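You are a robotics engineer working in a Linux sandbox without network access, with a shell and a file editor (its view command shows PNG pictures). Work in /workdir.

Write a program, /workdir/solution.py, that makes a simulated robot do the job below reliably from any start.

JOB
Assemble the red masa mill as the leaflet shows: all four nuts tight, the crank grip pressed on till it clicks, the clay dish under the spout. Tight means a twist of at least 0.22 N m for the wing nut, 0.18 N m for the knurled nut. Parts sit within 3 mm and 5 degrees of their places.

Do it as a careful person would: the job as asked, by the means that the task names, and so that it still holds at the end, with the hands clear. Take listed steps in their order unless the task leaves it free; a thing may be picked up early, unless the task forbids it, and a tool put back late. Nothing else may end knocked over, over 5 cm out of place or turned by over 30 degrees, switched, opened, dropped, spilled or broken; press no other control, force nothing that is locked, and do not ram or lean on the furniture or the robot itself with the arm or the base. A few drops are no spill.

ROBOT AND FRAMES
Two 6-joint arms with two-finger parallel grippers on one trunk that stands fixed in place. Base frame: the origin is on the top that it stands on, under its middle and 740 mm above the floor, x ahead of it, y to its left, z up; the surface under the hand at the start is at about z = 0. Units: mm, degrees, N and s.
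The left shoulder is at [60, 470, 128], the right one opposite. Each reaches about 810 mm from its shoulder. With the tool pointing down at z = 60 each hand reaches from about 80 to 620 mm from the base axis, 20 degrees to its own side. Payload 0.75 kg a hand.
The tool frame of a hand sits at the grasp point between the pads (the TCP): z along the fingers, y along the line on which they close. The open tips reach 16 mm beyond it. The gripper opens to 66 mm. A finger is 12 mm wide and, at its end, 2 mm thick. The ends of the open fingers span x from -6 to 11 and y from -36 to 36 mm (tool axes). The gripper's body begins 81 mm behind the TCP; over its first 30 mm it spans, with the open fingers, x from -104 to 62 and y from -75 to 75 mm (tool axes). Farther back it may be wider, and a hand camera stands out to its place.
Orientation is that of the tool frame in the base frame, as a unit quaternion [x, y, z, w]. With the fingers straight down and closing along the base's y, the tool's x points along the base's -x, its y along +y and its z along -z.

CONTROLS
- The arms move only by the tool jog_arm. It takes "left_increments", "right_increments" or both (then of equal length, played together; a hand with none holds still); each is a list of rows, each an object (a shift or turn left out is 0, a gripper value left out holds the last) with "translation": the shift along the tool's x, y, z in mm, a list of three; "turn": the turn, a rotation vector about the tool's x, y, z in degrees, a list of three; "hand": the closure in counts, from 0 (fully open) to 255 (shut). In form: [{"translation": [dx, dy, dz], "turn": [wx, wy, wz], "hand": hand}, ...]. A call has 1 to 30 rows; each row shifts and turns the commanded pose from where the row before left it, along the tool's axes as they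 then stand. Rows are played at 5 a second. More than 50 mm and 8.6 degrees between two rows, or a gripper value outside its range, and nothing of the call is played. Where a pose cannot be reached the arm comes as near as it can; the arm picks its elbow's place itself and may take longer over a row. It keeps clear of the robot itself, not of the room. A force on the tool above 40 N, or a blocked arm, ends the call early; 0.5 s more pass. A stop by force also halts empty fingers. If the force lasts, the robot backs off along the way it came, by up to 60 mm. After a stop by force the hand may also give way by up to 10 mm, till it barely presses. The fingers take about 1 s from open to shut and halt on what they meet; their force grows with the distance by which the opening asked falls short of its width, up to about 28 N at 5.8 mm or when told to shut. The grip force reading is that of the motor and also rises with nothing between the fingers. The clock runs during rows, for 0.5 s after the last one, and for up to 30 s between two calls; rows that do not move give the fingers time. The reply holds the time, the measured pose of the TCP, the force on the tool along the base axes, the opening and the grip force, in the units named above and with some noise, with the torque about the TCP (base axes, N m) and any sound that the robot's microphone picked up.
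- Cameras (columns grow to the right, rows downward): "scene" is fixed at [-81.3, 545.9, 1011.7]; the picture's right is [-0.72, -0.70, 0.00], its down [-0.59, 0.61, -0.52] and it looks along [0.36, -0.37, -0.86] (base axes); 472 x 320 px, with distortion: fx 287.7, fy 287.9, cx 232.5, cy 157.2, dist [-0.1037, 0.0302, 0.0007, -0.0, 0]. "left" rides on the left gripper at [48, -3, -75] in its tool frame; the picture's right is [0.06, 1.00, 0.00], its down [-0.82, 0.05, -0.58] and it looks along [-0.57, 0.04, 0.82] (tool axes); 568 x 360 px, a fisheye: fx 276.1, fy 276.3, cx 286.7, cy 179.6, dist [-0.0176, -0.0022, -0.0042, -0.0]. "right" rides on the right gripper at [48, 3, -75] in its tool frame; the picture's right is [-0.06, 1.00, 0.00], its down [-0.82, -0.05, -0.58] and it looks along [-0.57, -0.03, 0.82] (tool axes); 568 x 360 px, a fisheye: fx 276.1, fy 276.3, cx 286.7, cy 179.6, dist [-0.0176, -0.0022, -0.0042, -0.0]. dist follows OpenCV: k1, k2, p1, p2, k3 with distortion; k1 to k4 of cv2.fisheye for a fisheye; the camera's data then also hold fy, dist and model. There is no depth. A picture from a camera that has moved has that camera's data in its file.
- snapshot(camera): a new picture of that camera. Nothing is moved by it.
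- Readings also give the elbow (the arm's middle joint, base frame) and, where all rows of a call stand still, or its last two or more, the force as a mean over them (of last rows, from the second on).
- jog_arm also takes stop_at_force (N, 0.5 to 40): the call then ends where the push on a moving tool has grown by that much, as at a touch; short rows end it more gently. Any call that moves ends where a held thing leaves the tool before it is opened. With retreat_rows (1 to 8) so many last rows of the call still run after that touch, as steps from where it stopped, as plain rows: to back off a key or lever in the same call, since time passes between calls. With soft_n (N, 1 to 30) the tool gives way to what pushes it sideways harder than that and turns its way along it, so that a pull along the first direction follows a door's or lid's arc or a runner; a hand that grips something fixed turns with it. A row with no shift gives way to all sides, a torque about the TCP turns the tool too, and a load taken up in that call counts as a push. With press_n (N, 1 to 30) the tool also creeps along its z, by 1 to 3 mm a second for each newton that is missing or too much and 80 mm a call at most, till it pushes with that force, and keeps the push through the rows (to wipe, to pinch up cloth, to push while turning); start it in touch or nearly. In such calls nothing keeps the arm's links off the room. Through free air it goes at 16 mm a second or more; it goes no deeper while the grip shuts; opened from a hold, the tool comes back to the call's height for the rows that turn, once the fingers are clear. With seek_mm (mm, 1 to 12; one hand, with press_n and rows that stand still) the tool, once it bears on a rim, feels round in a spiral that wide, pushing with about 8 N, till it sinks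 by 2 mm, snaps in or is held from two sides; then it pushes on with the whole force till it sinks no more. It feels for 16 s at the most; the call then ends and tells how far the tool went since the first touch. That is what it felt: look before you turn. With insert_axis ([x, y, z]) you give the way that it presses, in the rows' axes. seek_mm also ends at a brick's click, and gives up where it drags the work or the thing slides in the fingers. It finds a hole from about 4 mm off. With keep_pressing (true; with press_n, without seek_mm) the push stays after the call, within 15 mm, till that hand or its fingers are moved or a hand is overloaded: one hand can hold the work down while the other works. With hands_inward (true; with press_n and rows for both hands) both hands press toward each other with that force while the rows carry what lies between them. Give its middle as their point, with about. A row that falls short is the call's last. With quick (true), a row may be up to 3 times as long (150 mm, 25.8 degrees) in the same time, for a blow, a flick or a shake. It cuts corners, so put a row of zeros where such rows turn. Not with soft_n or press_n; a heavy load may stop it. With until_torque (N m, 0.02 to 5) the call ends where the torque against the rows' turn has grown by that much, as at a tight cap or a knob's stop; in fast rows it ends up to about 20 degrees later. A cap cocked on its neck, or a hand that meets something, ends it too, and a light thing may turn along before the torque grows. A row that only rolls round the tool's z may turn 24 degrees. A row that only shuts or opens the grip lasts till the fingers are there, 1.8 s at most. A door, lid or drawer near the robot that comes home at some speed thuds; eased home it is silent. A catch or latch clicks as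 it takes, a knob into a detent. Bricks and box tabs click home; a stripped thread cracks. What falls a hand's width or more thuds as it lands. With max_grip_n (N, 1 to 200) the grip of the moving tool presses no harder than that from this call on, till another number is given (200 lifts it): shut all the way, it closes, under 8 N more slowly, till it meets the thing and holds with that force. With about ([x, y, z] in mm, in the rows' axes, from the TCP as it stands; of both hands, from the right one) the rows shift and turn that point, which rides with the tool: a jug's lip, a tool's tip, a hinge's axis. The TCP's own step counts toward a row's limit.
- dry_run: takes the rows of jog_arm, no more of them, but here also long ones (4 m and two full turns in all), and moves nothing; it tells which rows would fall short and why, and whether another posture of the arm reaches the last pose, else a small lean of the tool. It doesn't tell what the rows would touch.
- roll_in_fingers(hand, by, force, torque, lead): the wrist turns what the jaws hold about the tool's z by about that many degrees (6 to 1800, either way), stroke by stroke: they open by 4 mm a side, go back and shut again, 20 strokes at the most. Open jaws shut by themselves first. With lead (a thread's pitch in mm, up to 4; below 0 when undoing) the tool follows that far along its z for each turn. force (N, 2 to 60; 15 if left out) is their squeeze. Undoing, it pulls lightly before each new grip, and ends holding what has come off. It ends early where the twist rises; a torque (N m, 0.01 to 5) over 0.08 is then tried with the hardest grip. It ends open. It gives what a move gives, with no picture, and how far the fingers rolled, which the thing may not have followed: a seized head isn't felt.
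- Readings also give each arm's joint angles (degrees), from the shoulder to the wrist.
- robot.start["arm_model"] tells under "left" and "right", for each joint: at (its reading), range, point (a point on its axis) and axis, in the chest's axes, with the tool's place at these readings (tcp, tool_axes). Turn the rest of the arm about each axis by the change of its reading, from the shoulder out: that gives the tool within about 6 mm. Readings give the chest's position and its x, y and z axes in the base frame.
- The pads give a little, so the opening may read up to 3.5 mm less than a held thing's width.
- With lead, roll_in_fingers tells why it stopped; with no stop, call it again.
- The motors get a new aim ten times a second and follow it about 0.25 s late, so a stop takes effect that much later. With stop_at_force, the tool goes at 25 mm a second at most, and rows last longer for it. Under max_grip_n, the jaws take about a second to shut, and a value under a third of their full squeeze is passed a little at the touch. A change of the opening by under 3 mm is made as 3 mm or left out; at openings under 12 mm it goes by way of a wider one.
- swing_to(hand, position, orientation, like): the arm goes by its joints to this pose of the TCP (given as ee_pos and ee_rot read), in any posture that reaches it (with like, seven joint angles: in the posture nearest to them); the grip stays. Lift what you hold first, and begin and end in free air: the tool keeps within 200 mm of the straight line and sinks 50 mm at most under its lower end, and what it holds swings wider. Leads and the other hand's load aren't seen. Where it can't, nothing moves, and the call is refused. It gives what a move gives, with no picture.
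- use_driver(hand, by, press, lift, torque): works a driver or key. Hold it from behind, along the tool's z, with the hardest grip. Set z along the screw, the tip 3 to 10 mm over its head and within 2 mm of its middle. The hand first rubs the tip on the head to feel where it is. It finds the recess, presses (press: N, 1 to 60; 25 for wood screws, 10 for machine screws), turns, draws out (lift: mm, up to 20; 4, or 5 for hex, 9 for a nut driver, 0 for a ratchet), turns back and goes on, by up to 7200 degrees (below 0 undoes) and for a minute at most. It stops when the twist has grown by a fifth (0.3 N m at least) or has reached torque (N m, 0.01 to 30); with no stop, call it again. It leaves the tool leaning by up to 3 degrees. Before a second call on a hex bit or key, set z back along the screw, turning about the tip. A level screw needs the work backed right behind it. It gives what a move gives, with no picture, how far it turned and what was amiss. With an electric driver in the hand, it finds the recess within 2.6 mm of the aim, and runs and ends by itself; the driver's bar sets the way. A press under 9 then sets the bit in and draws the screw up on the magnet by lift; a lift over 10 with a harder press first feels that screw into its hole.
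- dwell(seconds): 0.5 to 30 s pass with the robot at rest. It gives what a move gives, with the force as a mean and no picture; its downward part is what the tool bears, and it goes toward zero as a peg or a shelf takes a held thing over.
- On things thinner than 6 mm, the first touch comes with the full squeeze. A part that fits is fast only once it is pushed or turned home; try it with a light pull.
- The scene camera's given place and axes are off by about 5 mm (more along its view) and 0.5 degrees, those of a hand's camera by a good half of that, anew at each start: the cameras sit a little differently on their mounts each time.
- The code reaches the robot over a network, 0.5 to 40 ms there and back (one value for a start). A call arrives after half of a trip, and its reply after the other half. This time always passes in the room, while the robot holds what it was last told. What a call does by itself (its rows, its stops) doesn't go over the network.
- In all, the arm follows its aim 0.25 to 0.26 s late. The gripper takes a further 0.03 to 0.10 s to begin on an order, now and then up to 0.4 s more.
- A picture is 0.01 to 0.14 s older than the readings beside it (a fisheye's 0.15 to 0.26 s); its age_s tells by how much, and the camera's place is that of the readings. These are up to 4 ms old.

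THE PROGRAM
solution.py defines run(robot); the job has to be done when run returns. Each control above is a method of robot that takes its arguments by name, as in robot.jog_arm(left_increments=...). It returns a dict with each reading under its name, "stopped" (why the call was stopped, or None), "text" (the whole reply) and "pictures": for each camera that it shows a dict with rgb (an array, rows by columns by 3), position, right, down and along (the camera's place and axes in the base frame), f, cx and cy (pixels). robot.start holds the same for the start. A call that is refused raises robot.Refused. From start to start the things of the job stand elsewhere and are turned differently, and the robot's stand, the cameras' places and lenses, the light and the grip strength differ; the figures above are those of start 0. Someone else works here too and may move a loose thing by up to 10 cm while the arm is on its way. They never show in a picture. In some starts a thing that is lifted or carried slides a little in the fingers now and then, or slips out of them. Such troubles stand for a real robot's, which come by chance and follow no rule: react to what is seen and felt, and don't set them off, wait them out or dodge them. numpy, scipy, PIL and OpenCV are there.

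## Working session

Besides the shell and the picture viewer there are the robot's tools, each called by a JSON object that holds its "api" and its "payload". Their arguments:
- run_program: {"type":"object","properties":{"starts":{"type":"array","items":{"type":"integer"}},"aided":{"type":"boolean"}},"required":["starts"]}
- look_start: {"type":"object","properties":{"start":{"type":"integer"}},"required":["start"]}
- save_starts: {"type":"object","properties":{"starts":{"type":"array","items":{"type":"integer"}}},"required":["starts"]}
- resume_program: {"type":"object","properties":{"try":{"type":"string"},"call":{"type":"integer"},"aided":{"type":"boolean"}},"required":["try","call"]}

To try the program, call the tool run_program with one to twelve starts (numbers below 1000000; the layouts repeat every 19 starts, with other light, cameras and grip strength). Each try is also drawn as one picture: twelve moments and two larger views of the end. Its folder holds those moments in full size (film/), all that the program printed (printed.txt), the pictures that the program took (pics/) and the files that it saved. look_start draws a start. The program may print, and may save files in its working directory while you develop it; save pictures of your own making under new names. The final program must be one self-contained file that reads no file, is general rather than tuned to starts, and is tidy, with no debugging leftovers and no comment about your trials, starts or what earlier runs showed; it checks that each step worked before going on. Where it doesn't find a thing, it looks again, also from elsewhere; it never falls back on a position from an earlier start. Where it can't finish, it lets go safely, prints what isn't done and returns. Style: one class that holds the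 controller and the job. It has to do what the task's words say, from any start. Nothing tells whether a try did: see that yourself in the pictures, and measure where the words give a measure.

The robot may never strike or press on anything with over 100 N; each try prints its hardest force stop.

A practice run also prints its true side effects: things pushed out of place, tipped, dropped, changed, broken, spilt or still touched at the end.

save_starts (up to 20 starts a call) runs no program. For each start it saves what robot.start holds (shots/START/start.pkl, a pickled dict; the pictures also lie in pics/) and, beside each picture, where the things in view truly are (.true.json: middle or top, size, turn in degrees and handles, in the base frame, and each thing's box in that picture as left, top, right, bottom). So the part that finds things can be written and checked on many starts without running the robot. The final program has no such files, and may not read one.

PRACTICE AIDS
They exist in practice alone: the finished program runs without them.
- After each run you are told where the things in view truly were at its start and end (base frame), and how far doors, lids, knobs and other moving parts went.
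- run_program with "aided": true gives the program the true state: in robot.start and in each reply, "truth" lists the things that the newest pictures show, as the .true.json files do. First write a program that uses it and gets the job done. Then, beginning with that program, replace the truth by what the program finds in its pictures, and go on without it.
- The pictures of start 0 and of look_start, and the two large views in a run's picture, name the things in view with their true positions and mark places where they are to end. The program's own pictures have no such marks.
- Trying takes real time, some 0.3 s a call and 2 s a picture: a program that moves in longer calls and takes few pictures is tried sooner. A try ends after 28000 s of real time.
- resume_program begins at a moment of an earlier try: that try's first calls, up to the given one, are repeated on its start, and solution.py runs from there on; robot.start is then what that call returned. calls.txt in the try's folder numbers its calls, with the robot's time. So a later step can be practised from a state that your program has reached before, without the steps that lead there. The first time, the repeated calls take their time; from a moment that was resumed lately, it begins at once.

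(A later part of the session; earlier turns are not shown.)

{"api": "run_program", "payload": {"starts": [0,1,2,3,4,5,6,7,8,9], "aided": true}}

```text
start 0: the program ran to its end; ended at 735 s after 422 calls; force stops 0; side effects: none; picture: runs/059_start0/film.png
truly, at the start (base frame, mm): bronze bush middle [363.0, -46.0, 11.0], turned -81.0 degrees; mill spindle middle [154.0, -258.0, 98.0], turned -68.0 degrees; masa wiper middle [254.0, 137.0, 9.0], turned -43.0 degrees; grinding plate middle [271.0, 311.0, 12.0], turned -93.0 degrees; corn hopper middle [427.0, 535.0, 35.0], turned -90.0 degrees; feed worm middle [292.0, -143.0, 17.0], turned -89.0 degrees; ring gasket middle [257.0, 480.0, 16.0], turned -107.0 degrees; upper plate middle [451.0, 351.0, 15.0], turned -90.0 degrees; bearing bridge middle [521.0, -194.0, 7.0], turned -88.0 degrees; nylon bush middle [342.0, -146.0, 12.0], turned -78.0 degrees; mill crank middle [421.0, -164.0, 15.0], turned -86.0 degrees; crank washer middle [135.0, -212.0, 39.0], turned -68.0 degrees; clay dish middle [340.0, -328.0, 19.0], turned -102.0 degrees; wing nut middle [246.0, -22.0, 10.0], turned 20.0 degrees; wing nut middle [177.0, 5.0, 10.0], turned -16.0 degrees; wing nut middle [203.0, -124.0, 10.0], turned 19.0 degrees
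truly, at the end (base frame, mm): bronze bush middle [425.0, 123.0, 72.0], turned 72.0 degrees; mill spindle middle [455.0, -114.0, 9.0], turned -173.0 degrees; masa wiper middle [254.0, 137.0, 9.0], turned -43.0 degrees; grinding plate middle [271.0, 311.0, 12.0], turned -93.0 degrees; corn hopper middle [493.0, 232.0, 35.0], turned 102.0 degrees; feed worm middle [292.0, -143.0, 17.0], turned -89.0 degrees; ring gasket middle [257.0, 480.0, 16.0], turned -107.0 degrees; upper plate middle [451.0, 351.0, 15.0], turned -90.0 degrees; bearing bridge middle [521.0, -194.0, 7.0], turned -88.0 degrees; nylon bush middle [342.0, -146.0, 12.0], turned -78.0 degrees; mill crank middle [421.0, -164.0, 15.0], turned -86.0 degrees; crank washer middle [135.0, -212.0, 39.0], turned -68.0 degrees; clay dish middle [340.0, -328.0, 19.0], turned -102.0 degrees; wing nut middle [246.0, -22.0, 10.0], turned 20.0 degrees; wing nut middle [111.0, 33.0, 7.0], turned -98.0 degrees; wing nut middle [203.0, -124.0, 10.0], turned 19.0 degrees
12 troubles; [419 735s] RESULT spindle True / VERDICT [('bronze bush', [425.0, 123.0, 72.0], 61.0, 180, 72.0), ('mill spindle', [455.0, -114.0, 9.0], -1.0,  /

start 1: the program ran to its end; ended at 623 s after 342 calls; force stops 0; side effects: none; picture: runs/059_start1/film.png
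truly, at the start (base frame, mm): bronze bush middle [348.0, -57.0, 11.0], turned -98.0 degrees; mill spindle middle [179.0, -323.0, 98.0], turned -108.0 degrees; masa wiper middle [190.0, 135.0, 9.0], turned -28.0 degrees; grinding plate middle [281.0, 318.0, 12.0], turned -100.0 degrees; corn hopper middle [462.0, 576.0, 35.0], turned -96.0 degrees; feed worm middle [364.0, -190.0, 17.0], turned -98.0 degrees; ring gasket middle [241.0, 506.0, 16.0], turned -72.0 degrees; upper plate middle [452.0, 352.0, 15.0], turned -90.0 degrees; bearing bridge middle [606.0, -150.0, 7.0], turned -78.0 degrees; nylon bush middle [305.0, -182.0, 12.0], turned -116.0 degrees; mill crank middle [505.0, -107.0, 15.0], turned -69.0 degrees; crank washer middle [194.0, -275.0, 39.0], turned -108.0 degrees; clay dish middle [375.0, -312.0, 19.0], turned -109.0 degrees; wing nut middle [175.0, 27.0, 10.0], turned 12.0 degrees; wing nut middle [157.0, -39.0, 10.0], turned 11.0 degrees; wing nut middle [253.0, -128.0, 10.0], turned 31.0 degrees
truly, at the end (base frame, mm): bronze bush middle [351.0, -59.0, 11.0], turned -98.0 degrees; mill spindle middle [179.0, -323.0, 98.0], turned -108.0 degrees; masa wiper middle [190.0, 135.0, 9.0], turned -28.0 degrees; grinding plate middle [281.0, 318.0, 12.0], turned -100.0 degrees; corn hopper middle [373.0, 568.0, 35.0], turned -96.0 degrees; feed worm middle [318.0, -29.0, 17.0], turned -127.0 degrees; ring gasket middle [279.0, 360.0, 10.0], turned -155.0 degrees; upper plate middle [452.0, 352.0, 15.0], turned -90.0 degrees; bearing bridge middle [606.0, -150.0, 7.0], turned -78.0 degrees; nylon bush middle [305.0, -182.0, 12.0], turned -116.0 degrees; mill crank middle [505.0, -107.0, 15.0], turned -69.0 degrees; crank washer middle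 [596.0, -298.0, 2.0], turned -171.0 degrees; clay dish middle [375.0, -312.0, 19.0], turned -109.0 degrees; wing nut middle [175.0, 27.0, 10.0], turned 12.0 degrees; wing nut middle [272.0, 10.0, 7.0], turned -88.0 degrees; wing nut middle [253.0, -128.0, 10.0], turned 31.0 degrees
14 troubles; [335 620s]  RECOVER {'giving_up': True} [(43.8, None), (66.0, None)] / VERDICT [('bronze bush', [351.0, -59.0, 11.0], 0.0, 0, -98.0), ('mill spindle', [179.0, -323.0, 98.0], 7.0, 0, /

start 2: the program ran to its end; ended at 646 s after 344 calls; force stops 0; side effects: none; picture: runs/059_start2/film.png
truly, at the start (base frame, mm): bronze bush middle [299.0, -68.0, 11.0], turned -81.0 degrees; mill spindle middle [204.0, -323.0, 98.0], turned -64.0 degrees; masa wiper middle [280.0, 129.0, 9.0], turned -56.0 degrees; grinding plate middle [229.0, 332.0, 12.0], turned -81.0 degrees; corn hopper middle [446.0, 568.0, 35.0], turned -85.0 degrees; feed worm middle [292.0, -132.0, 17.0], turned -103.0 degrees; ring gasket middle [242.0, 484.0, 16.0], turned -83.0 degrees; upper plate middle [448.0, 341.0, 15.0], turned -92.0 degrees; bearing bridge middle [591.0, -204.0, 7.0], turned -83.0 degrees; nylon bush middle [349.0, -183.0, 12.0], turned -103.0 degrees; mill crank middle [453.0, -131.0, 15.0], turned -64.0 degrees; crank washer middle [182.0, -279.0, 39.0], turned -64.0 degrees; clay dish middle [362.0, -297.0, 19.0], turned -81.0 degrees; wing nut middle [197.0, -31.0, 10.0], turned -12.0 degrees; wing nut middle [213.0, -109.0, 10.0], turned 31.0 degrees; wing nut middle [216.0, -183.0, 10.0], turned 8.0 degrees
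truly, at the end (base frame, mm): bronze bush middle [298.0, -68.0, 11.0], turned -81.0 degrees; mill spindle middle [614.0, -8.0, 7.0], turned 168.0 degrees; masa wiper middle [280.0, 129.0, 9.0], turned -56.0 degrees; grinding plate middle [229.0, 332.0, 12.0], turned -81.0 degrees; corn hopper middle [446.0, 568.0, 35.0], turned -85.0 degrees; feed worm middle [292.0, -132.0, 17.0], turned -103.0 degrees; ring gasket middle [242.0, 484.0, 16.0], turned -83.0 degrees; upper plate middle [448.0, 341.0, 15.0], turned -92.0 degrees; bearing bridge middle [591.0, -204.0, 7.0], turned -83.0 degrees; mill crank middle [453.0, -131.0, 15.0], turned -64.0 degrees; crank washer middle [181.0, -279.0, 39.0], turned -64.0 degrees; clay dish middle [362.0, -297.0, 19.0], turned -81.0 degrees; wing nut middle [197.0, -32.0, 10.0], turned -12.0 degrees; wing nut middle [213.0, -109.0, 10.0], turned 31.0 degrees; wing nut middle [216.0, -183.0, 10.0], turned 8.0 degrees; knurled nut middle [156.0, 0.0, 9.0], turned 110.0 degrees
9 troubles; [341 646s] RESULT knurled nut True / VERDICT [('bronze bush', [298.0, -68.0, 11.0], 0.0, 0, -81.0), ('mill spindle', [614.0, -8.0, 7.0], 0.0, 90, 1 /

start 3: the program ran to its end; ended at 680 s after 376 calls; force stops 0; side effects: none; picture: runs/059_start3/film.png
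truly, at the start (base frame, mm): bronze bush middle [177.0, 49.0, 11.0], turned -76.0 degrees; mill spindle middle [182.0, -322.0, 98.0], turned -101.0 degrees; masa wiper middle [255.0, 161.0, 9.0], turned -62.0 degrees; grinding plate middle [206.0, 324.0, 12.0], turned -74.0 degrees; corn hopper middle [442.0, 559.0, 35.0], turned -63.0 degrees; feed worm middle [305.0, -147.0, 17.0], turned -101.0 degrees; ring gasket middle [248.0, 516.0, 16.0], turned -105.0 degrees; upper plate middle [452.0, 352.0, 15.0], turned -90.0 degrees; bearing bridge middle [572.0, -218.0, 7.0], turned -84.0 degrees; nylon bush middle [343.0, -216.0, 12.0], turned -99.0 degrees; mill crank middle [500.0, -6.0, 15.0], turned -76.0 degrees; crank washer middle [191.0, -273.0, 39.0], turned -101.0 degrees; clay dish middle [383.0, -310.0, 19.0], turned -88.0 degrees; wing nut middle [229.0, -12.0, 10.0], turned 8.0 degrees; wing nut middle [167.0, -57.0, 10.0], turned 9.0 degrees; wing nut middle [90.0, -20.0, 10.0], turned -4.0 degrees
truly, at the end (base frame, mm): bronze bush middle [177.0, 49.0, 11.0], turned -76.0 degrees; mill spindle middle [182.0, -322.0, 98.0], turned -101.0 degrees; masa wiper middle [255.0, 161.0, 9.0], turned -62.0 degrees; grinding plate middle [206.0, 324.0, 12.0], turned -74.0 degrees; corn hopper middle [462.0, 249.0, 35.0], turned -79.0 degrees; feed worm middle [305.0, -147.0, 17.0], turned -101.0 degrees; ring gasket middle [466.0, 399.0, 19.0], turned -170.0 degrees; upper plate middle [453.0, 352.0, 15.0], turned -90.0 degrees; bearing bridge middle [572.0, -218.0, 7.0], turned -84.0 degrees; nylon bush middle [343.0, -216.0, 12.0], turned -99.0 degrees; mill crank middle [563.0, -39.0, 14.0], turned -34.0 degrees; crank washer middle [363.0, -48.0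, 2.0], turned 162.0 degrees; clay dish middle [383.0, -310.0, 19.0], turned -88.0 degrees; wing nut middle [229.0, -12.0, 10.0], turned 8.0 degrees; wing nut middle [167.0, -57.0, 10.0], turned 9.0 degrees; wing nut middle [90.0, -20.0, 10.0], turned -4.0 degrees
12 troubles; [369 669s]  RECOVER {'giving_up': True} [(63.9, None), (65.7, None)] / VERDICT [('bronze bush', [177.0, 49.0, 11.0], 0.0, 0, -76.0), ('mill spindle', [182.0, -322.0, 98.0], 7.0, 0,  /

start 4: the program ran to its end; ended at 724 s after 427 calls; force stops 0; side effects: none; picture: runs/059_start4/film.png
truly, at the start (base frame, mm): bronze bush middle [342.0, -54.0, 11.0], turned -79.0 degrees; mill spindle middle [166.0, -300.0, 98.0], turned -64.0 degrees; masa wiper middle [247.0, 170.0, 9.0], turned -13.0 degrees; grinding plate middle [284.0, 328.0, 12.0], turned -93.0 degrees; corn hopper middle [456.0, 579.0, 35.0], turned -81.0 degrees; feed worm middle [304.0, -121.0, 17.0], turned -96.0 degrees; ring gasket middle [243.0, 505.0, 16.0], turned -89.0 degrees; upper plate middle [452.0, 352.0, 15.0], turned -90.0 degrees; bearing bridge middle [616.0, -201.0, 7.0], turned -98.0 degrees; nylon bush middle [363.0, -104.0, 12.0], turned -92.0 degrees; mill crank middle [490.0, -90.0, 15.0], turned -96.0 degrees; crank washer middle [144.0, -256.0, 39.0], turned -64.0 degrees; clay dish middle [340.0, -288.0, 19.0], turned -94.0 degrees; wing nut middle [187.0, -24.0, 10.0], turned -51.0 degrees; wing nut middle [130.0, -29.0, 10.0], turned -34.0 degrees; wing nut middle [226.0, -111.0, 10.0], turned -18.0 degrees
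truly, at the end (base frame, mm): bronze bush middle [327.0, 78.0, 11.0], turned 111.0 degrees; mill spindle middle [166.0, -300.0, 98.0], turned -64.0 degrees; masa wiper middle [247.0, 170.0, 9.0], turned -13.0 degrees; grinding plate middle [284.0, 328.0, 12.0], turned -93.0 degrees; corn hopper middle [456.0, 579.0, 35.0], turned -81.0 degrees; feed worm middle [304.0, -121.0, 17.0], turned -96.0 degrees; ring gasket middle [243.0, 505.0, 16.0], turned -89.0 degrees; upper plate middle [452.0, 352.0, 15.0], turned -90.0 degrees; bearing bridge middle [466.0, 27.0, 14.0], turned -125.0 degrees; nylon bush middle [363.0, -104.0, 12.0], turned -92.0 degrees; mill crank middle [492.0, -90.0, 15.0], turned -94.0 degrees; crank washer middle [144.0, -256.0, 39.0], turned -64.0 degrees; clay dish middle [340.0, -288.0, 19.0], turned -94.0 degrees; wing nut middle [187.0, -24.0, 10.0], turned -51.0 degrees; wing nut middle [249.0, -22.0, 10.0], turned 75.0 degrees; wing nut middle [226.0, -111.0, 10.0], turned -18.0 degrees
16 troubles; [420 720s]  RECOVER {'giving_up': True} [(66.1, None), (65.5, None)] / VERDICT [('bronze bush', [327.0, 78.0, 11.0], 0.0, 0, 111.0), ('mill spindle', [166.0, -300.0, 98.0], 7.0, 0,  /

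start 5: the program ran to its end; ended at 1622 s after 815 calls; force stops 0; side effects: none; picture: runs/059_start5/film.png
truly, at the start (base frame, mm): bronze bush middle [336.0, -58.0, 11.0], turned -87.0 degrees; mill spindle middle [224.0, -331.0, 98.0], turned -121.0 degrees; masa wiper middle [238.0, 162.0, 9.0], turned -33.0 degrees; grinding plate middle [220.0, 318.0, 12.0], turned -105.0 degrees; corn hopper middle [453.0, 546.0, 35.0], turned -82.0 degrees; feed worm middle [367.0, -200.0, 17.0], turned -85.0 degrees; ring gasket middle [257.0, 490.0, 16.0], turned -100.0 degrees; upper plate middle [452.0, 352.0, 15.0], turned -90.0 degrees; bearing bridge middle [557.0, -201.0, 7.0], turned -103.0 degrees; nylon bush middle [260.0, -176.0, 12.0], turned -96.0 degrees; mill crank middle [442.0, -125.0, 15.0], turned -94.0 degrees; crank washer middle [250.0, -288.0, 39.0], turned -121.0 degrees; clay dish middle [394.0, -305.0, 19.0], turned -114.0 degrees; wing nut middle [345.0, -108.0, 10.0], turned -35.0 degrees; wing nut middle [141.0, -27.0, 10.0], turned -20.0 degrees; wing nut middle [204.0, -179.0, 10.0], turned 0.0 degrees
truly, at the end (base frame, mm): bronze bush middle [312.0, 275.0, 15.0], turned -19.0 degrees; mill spindle middle [327.0, -280.0, 7.0], turned 96.0 degrees; masa wiper middle [238.0, 162.0, 9.0], turned -33.0 degrees; grinding plate middle [220.0, 318.0, 12.0], turned -105.0 degrees; corn hopper middle [522.0, 338.0, 43.0], turned -106.0 degrees; feed worm middle [367.0, -200.0, 17.0], turned -85.0 degrees; ring gasket middle [257.0, 490.0, 16.0], turned -100.0 degrees; upper plate middle [452.0, 352.0, 15.0], turned -90.0 degrees; bearing bridge middle [557.0, -201.0, 7.0], turned -103.0 degrees; nylon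 bush middle [260.0, -176.0, 12.0], turned -96.0 degrees; mill crank middle [442.0, -125.0, 15.0], turned -94.0 degrees; crank washer middle [249.0, -289.0, 39.0], turned -122.0 degrees; clay dish middle [200.0, -80.0, 19.0], turned -65.0 degrees; wing nut middle [345.0, -108.0, 10.0], turned -35.0 degrees; wing nut middle [302.0, 73.0, 6.0], turned -105.0 degrees; wing nut middle [204.0, -179.0, 10.0], turned 0.0 degrees
16 troubles; [812 1622s] RESULT spindle True / VERDICT [('bronze bush', [312.0, 275.0, 15.0], 0.0, 90, -19.0), ('mill spindle', [327.0, -280.0, 7.0], 0.0, 90 /

start 6: the program ran to its end; ended at 745 s after 444 calls; force stops 0; side effects: none; picture: runs/059_start6/film.png
truly, at the start (base frame, mm): bronze bush middle [283.0, -118.0, 11.0], turned -120.0 degrees; mill spindle middle [141.0, -254.0, 98.0], turned -58.0 degrees; masa wiper middle [225.0, 181.0, 9.0], turned -44.0 degrees; grinding plate middle [259.0, 335.0, 12.0], turned -90.0 degrees; corn hopper middle [444.0, 522.0, 35.0], turned -90.0 degrees; feed worm middle [356.0, -189.0, 17.0], turned -103.0 degrees; ring gasket middle [241.0, 515.0, 16.0], turned -91.0 degrees; upper plate middle [452.0, 352.0, 15.0], turned -90.0 degrees; bearing bridge middle [522.0, -131.0, 7.0], turned -99.0 degrees; nylon bush middle [222.0, -94.0, 12.0], turned -96.0 degrees; mill crank middle [423.0, -127.0, 15.0], turned -101.0 degrees; crank washer middle [115.0, -212.0, 39.0], turned -58.0 degrees; clay dish middle [389.0, -344.0, 19.0], turned -81.0 degrees; wing nut middle [301.0, 27.0, 10.0], turned -48.0 degrees; wing nut middle [246.0, 7.0, 10.0], turned 31.0 degrees; wing nut middle [136.0, -83.0, 10.0], turned -17.0 degrees
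truly, at the end (base frame, mm): bronze bush middle [283.0, -118.0, 11.0], turned -120.0 degrees; mill spindle middle [141.0, -254.0, 98.0], turned -58.0 degrees; masa wiper middle [225.0, 181.0, 9.0], turned -44.0 degrees; grinding plate middle [259.0, 335.0, 12.0], turned -90.0 degrees; corn hopper middle [200.0, 58.0, 41.0], turned 28.0 degrees; feed worm middle [189.0, -66.0, 17.0], turned -121.0 degrees; ring gasket middle [395.0, 149.0, 73.0], turned 169.0 degrees; upper plate middle [452.0, 352.0, 15.0], turned -90.0 degrees; bearing bridge middle [522.0, -131.0, 7.0], turned -99.0 degrees; nylon bush middle [222.0, -94.0, 12.0], turned -96.0 degrees; mill crank middle [423.0, -127.0, 15.0], turned -101.0 degrees; crank washer middle [425.0, 86.0, 63.0], turned -59.0 degrees; clay dish middle [389.0, -344.0, 19.0], turned -81.0 degrees; wing nut middle [257.0, -60.0, 10.0], turned -52.0 degrees; wing nut middle [222.0, 34.0, 7.0], turned 61.0 degrees; wing nut middle [295.0, 76.0, 10.0], turned -98.0 degrees
20 troubles; [436 739s]  RECOVER {'giving_up': True} [(65.8, None), (50.4, None)] / VERDICT [('bronze bush', [283.0, -118.0, 11.0], 0.0, 0, -120.0), ('mill spindle', [141.0, -254.0, 98.0], 7.0,  /

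start 7: the program ran to its end; ended at 669 s after 386 calls; force stops 0; side effects: none; picture: runs/059_start7/film.png
truly, at the start (base frame, mm): bronze bush middle [304.0, -70.0, 11.0], turned -88.0 degrees; mill spindle middle [208.0, -290.0, 98.0], turned -68.0 degrees; masa wiper middle [214.0, 159.0, 9.0], turned -67.0 degrees; grinding plate middle [296.0, 312.0, 12.0], turned -85.0 degrees; corn hopper middle [445.0, 548.0, 35.0], turned -79.0 degrees; feed worm middle [356.0, -196.0, 17.0], turned -107.0 degrees; ring gasket middle [253.0, 491.0, 16.0], turned -68.0 degrees; upper plate middle [452.0, 352.0, 15.0], turned -90.0 degrees; bearing bridge middle [590.0, -220.0, 7.0], turned -69.0 degrees; nylon bush middle [255.0, -153.0, 12.0], turned -93.0 degrees; mill crank middle [474.0, -119.0, 15.0], turned -113.0 degrees; crank washer middle [189.0, -244.0, 39.0], turned -68.0 degrees; clay dish middle [359.0, -331.0, 19.0], turned -73.0 degrees; wing nut middle [162.0, 17.0, 10.0], turned -59.0 degrees; wing nut middle [159.0, -46.0, 10.0], turned -22.0 degrees; wing nut middle [339.0, -140.0, 10.0], turned 49.0 degrees
truly, at the end (base frame, mm): bronze bush middle [304.0, -70.0, 11.0], turned -88.0 degrees; mill spindle middle [252.0, -210.0, 7.0], turned -132.0 degrees; masa wiper middle [214.0, 159.0, 9.0], turned -67.0 degrees; grinding plate middle [296.0, 312.0, 12.0], turned -85.0 degrees; corn hopper middle [445.0, 548.0, 35.0], turned -79.0 degrees; feed worm middle [356.0, -196.0, 17.0], turned -107.0 degrees; ring gasket middle [253.0, 491.0, 16.0], turned -68.0 degrees; upper plate middle [452.0, 352.0, 15.0], turned -90.0 degrees; bearing bridge middle [590.0, -220.0, 7.0], turned -69.0 degrees; nylon bush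 middle [251.0, -2.0, 12.0], turned 48.0 degrees; mill crank middle [474.0, -119.0, 15.0], turned -113.0 degrees; crank washer middle [189.0, -243.0, 39.0], turned -68.0 degrees; clay dish middle [359.0, -331.0, 19.0], turned -73.0 degrees; wing nut middle [160.0, 17.0, 10.0], turned -42.0 degrees; wing nut middle [159.0, -46.0, 10.0], turned -22.0 degrees; wing nut middle [339.0, -140.0, 10.0], turned 49.0 degrees
12 troubles; [379 666s]  RECOVER {'giving_up': True} [(65.9, None), (65.9, None)] / VERDICT [('bronze bush', [304.0, -70.0, 11.0], 0.0, 0, -88.0), ('mill spindle', [252.0, -210.0, 7.0], 0.0, 90, /

start 8: the program ran to its end; ended at 833 s after 473 calls; force stops 0; side effects: none; picture: runs/059_start8/film.png
truly, at the start (base frame, mm): bronze bush middle [287.0, -91.0, 11.0], turned -62.0 degrees; mill spindle middle [192.0, -267.0, 98.0], turned -114.0 degrees; masa wiper middle [204.0, 141.0, 9.0], turned -49.0 degrees; grinding plate middle [252.0, 319.0, 12.0], turned -96.0 degrees; corn hopper middle [441.0, 541.0, 35.0], turned -99.0 degrees; feed worm middle [358.0, -188.0, 17.0], turned -69.0 degrees; ring gasket middle [257.0, 504.0, 16.0], turned -107.0 degrees; upper plate middle [452.0, 352.0, 15.0], turned -90.0 degrees; bearing bridge middle [559.0, -109.0, 7.0], turned -80.0 degrees; nylon bush middle [303.0, -188.0, 12.0], turned -82.0 degrees; mill crank middle [463.0, -103.0, 15.0], turned -115.0 degrees; crank washer middle [212.0, -221.0, 39.0], turned -114.0 degrees; clay dish middle [355.0, -296.0, 19.0], turned -92.0 degrees; wing nut middle [243.0, 14.0, 10.0], turned -7.0 degrees; wing nut middle [319.0, -1.0, 10.0], turned 17.0 degrees; wing nut middle [171.0, -98.0, 10.0], turned 49.0 degrees
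truly, at the end (base frame, mm): bronze bush middle [281.0, -101.0, 11.0], turned -11.0 degrees; mill spindle middle [192.0, -267.0, 98.0], turned -114.0 degrees; masa wiper middle [204.0, 141.0, 9.0], turned -49.0 degrees; grinding plate middle [252.0, 319.0, 12.0], turned -96.0 degrees; corn hopper middle [494.0, 414.0, 42.0], turned -141.0 degrees; feed worm middle [358.0, -188.0, 17.0], turned -69.0 degrees; ring gasket middle [427.0, 428.0, 54.0], turned -137.0 degrees; upper plate middle [452.0, 352.0, 15.0], turned -90.0 degrees; bearing bridge middle [559.0, -109.0, 7.0], turned -80.0 degrees; nylon bush middle [303.0, -188.0, 12.0], turned -82.0 degrees; mill crank middle [236.0, 81.0, 40.0], turned 25.0 degrees; crank washer middle [291.0, -142.0, 2.0], turned -174.0 degrees; clay dish middle [355.0, -296.0, 19.0], turned -92.0 degrees; wing nut middle [243.0, 14.0, 10.0], turned -7.0 degrees; wing nut middle [319.0, -1.0, 10.0], turned 17.0 degrees; wing nut middle [171.0, -98.0, 10.0], turned 49.0 degrees
12 troubles; [470 833s] RESULT crank True / VERDICT [('bronze bush', [281.0, -101.0, 11.0], 0.0, 0, -11.0), ('mill spindle', [192.0, -267.0, 98.0], 7.0, 0 /

start 9: the program ran to its end; ended at 839 s after 480 calls; force stops 0; side effects: none; picture: runs/059_start9/film.png
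truly, at the start (base frame, mm): bronze bush middle [325.0, -48.0, 11.0], turned -116.0 degrees; mill spindle middle [146.0, -232.0, 98.0], turned -56.0 degrees; masa wiper middle [207.0, 171.0, 9.0], turned -23.0 degrees; grinding plate middle [224.0, 310.0, 12.0], turned -86.0 degrees; corn hopper middle [435.0, 585.0, 35.0], turned -74.0 degrees; feed worm middle [280.0, -135.0, 17.0], turned -99.0 degrees; ring gasket middle [245.0, 497.0, 16.0], turned -116.0 degrees; upper plate middle [452.0, 352.0, 15.0], turned -90.0 degrees; bearing bridge middle [593.0, -217.0, 7.0], turned -111.0 degrees; nylon bush middle [340.0, -122.0, 12.0], turned -75.0 degrees; mill crank middle [490.0, -149.0, 15.0], turned -94.0 degrees; crank washer middle [118.0, -190.0, 39.0], turned -56.0 degrees; clay dish middle [290.0, -309.0, 19.0], turned -93.0 degrees; wing nut middle [230.0, 36.0, 10.0], turned -23.0 degrees; wing nut middle [131.0, 35.0, 10.0], turned 25.0 degrees; wing nut middle [239.0, -186.0, 10.0], turned 24.0 degrees
truly, at the end (base frame, mm): bronze bush middle [368.0, 125.0, 74.0], turned -120.0 degrees; mill spindle middle [146.0, -232.0, 98.0], turned -56.0 degrees; masa wiper middle [207.0, 171.0, 9.0], turned -23.0 degrees; grinding plate middle [224.0, 310.0, 12.0], turned -86.0 degrees; corn hopper middle [435.0, 585.0, 35.0], turned -74.0 degrees; feed worm middle [280.0, -135.0, 17.0], turned -99.0 degrees; ring gasket middle [245.0, 497.0, 16.0], turned -116.0 degrees; upper plate middle [452.0, 352.0, 15.0], turned -90.0 degrees; bearing bridge middle [220.0, 0.0, 7.0], turned -60.0 degrees; nylon bush middle [340.0, -122.0, 12.0], turned -75.0 degrees; mill crank middle [490.0, -150.0, 15.0], turned -95.0 degrees; crank washer middle [118.0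, -190.0, 39.0], turned -56.0 degrees; clay dish middle [290.0, -309.0, 19.0], turned -93.0 degrees; wing nut middle [344.0, 154.0, 14.0], turned 56.0 degrees; wing nut middle [131.0, 35.0, 10.0], turned 25.0 degrees; wing nut middle [239.0, -186.0, 10.0], turned 24.0 degrees
12 troubles; [477 839s] RESULT bridge True / VERDICT [('bronze bush', [368.0, 125.0, 74.0], 52.0, 67, -120.0), ('mill spindle', [146.0, -232.0, 98.0], 7.0, /
```

```bash
cd /workdir; ls; ls src tools; wc -l src/*.py
```

```text
old
pics
runs
shots
solution.py
src
start0
tools
v
src:
a_math.py
b_shape.py
c_view.py
d_arm.py
e_parts.py
f_plan.py
g_job.py

tools:
__pycache__
an6.py
an6b.py
an6c.py
an6d.py
an6e.py
an7.py
base.py
cal6.py
cal6b.py
ck.py
crop.py
d1.py
d2.py
d3.py
d4.py
d5.py
d6.py
d7.py
d8.py
dev.py
devjob.py
ed.py
eng.py
exp.py
f1.py
f2.py
f3.py
f4.py
f5.py
f5sum.py
f6.py
fake.py
fit2.py
fit_finger.py
fit_mill.py
fit_parts.py
geo.py
init_mill.py
j1.py
j2.py
k1.py
m1.py
mont.py
mv.py
o.sh
p1.py
p1sum.py
p2.py
p3.py
sag.py
up.py
w1.py
w2.py
x_drop.py
   126 src/a_math.py
   111 src/b_shape.py
   232 src/c_view.py
   183 src/d_arm.py
   225 src/e_parts.py
    83 src/f_plan.py
  1197 src/g_job.py
  2157 total
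```

```bash
cd /workdir; cat tools/o.sh; ls -d tries/059* runs/059* 2>/dev/null | head -20; cat tools/x_drop.py
```

```text
#!/bin/bash
# compact view of out.txt
grep -v " ck \|VERDICT\|Not done" /workdir/runs/$1/out.txt | sed -e 's/  */ /g; s/\[ /[/g; s/ \]/]/g; s/\.0\b//g; s/moves/mv/' | cut -c1-${2:-120}
runs/059_start0
runs/059_start1
runs/059_start2
runs/059_start3
runs/059_start4
runs/059_start5
runs/059_start6
runs/059_start7
runs/059_start8
runs/059_start9
exec(open('/workdir/tools/exp.py').read())
class Exp(Dev):
    def seat_of(s,thing,height=0):
        base=s.named[thing.onto]
        return (base.place if base is s.mill or base.seated else s.seat_of(base))@thing.seat@upright(0,0,height,thing.turn)
    def trial(s,th):
        arm=s.fetch(th)
        if th.name in s.drops: s.bring(arm,th)
        s.say(' GOT',th.name,'w',arm.width,tw(th.way.grip.tool@th.place),s.true(th)); s.set_down(arm,th,th.way.start)
    def steps(s):
        s.named['crank'].turn=-90
        yield 'ready',s.get_ready
        for n in list(s.drops): yield n,functools.partial(s.trial,s.named[n])
    def run(s):
        for title,step in s.steps():
            ok=s.persist(step); s.say('RESULT',title,ok)
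            if not ok:
                s.at-=1; s.persist(lambda:s.recover(giving_up=True))
LISTS=[['wing nut','hopper','bronze bush','spindle'],['washer','worm','gasket','wing nut'],['nylon bush','crank grip','spindle','knurled nut'],
       ['hopper','gasket','washer','crank'],['bronze bush','wing nut','crank grip','bridge']]
@quiet
def run(robot,box):
    s=box['s']=Exp(robot); s.drops=list(LISTS[start_no()%5]); s.run()
```

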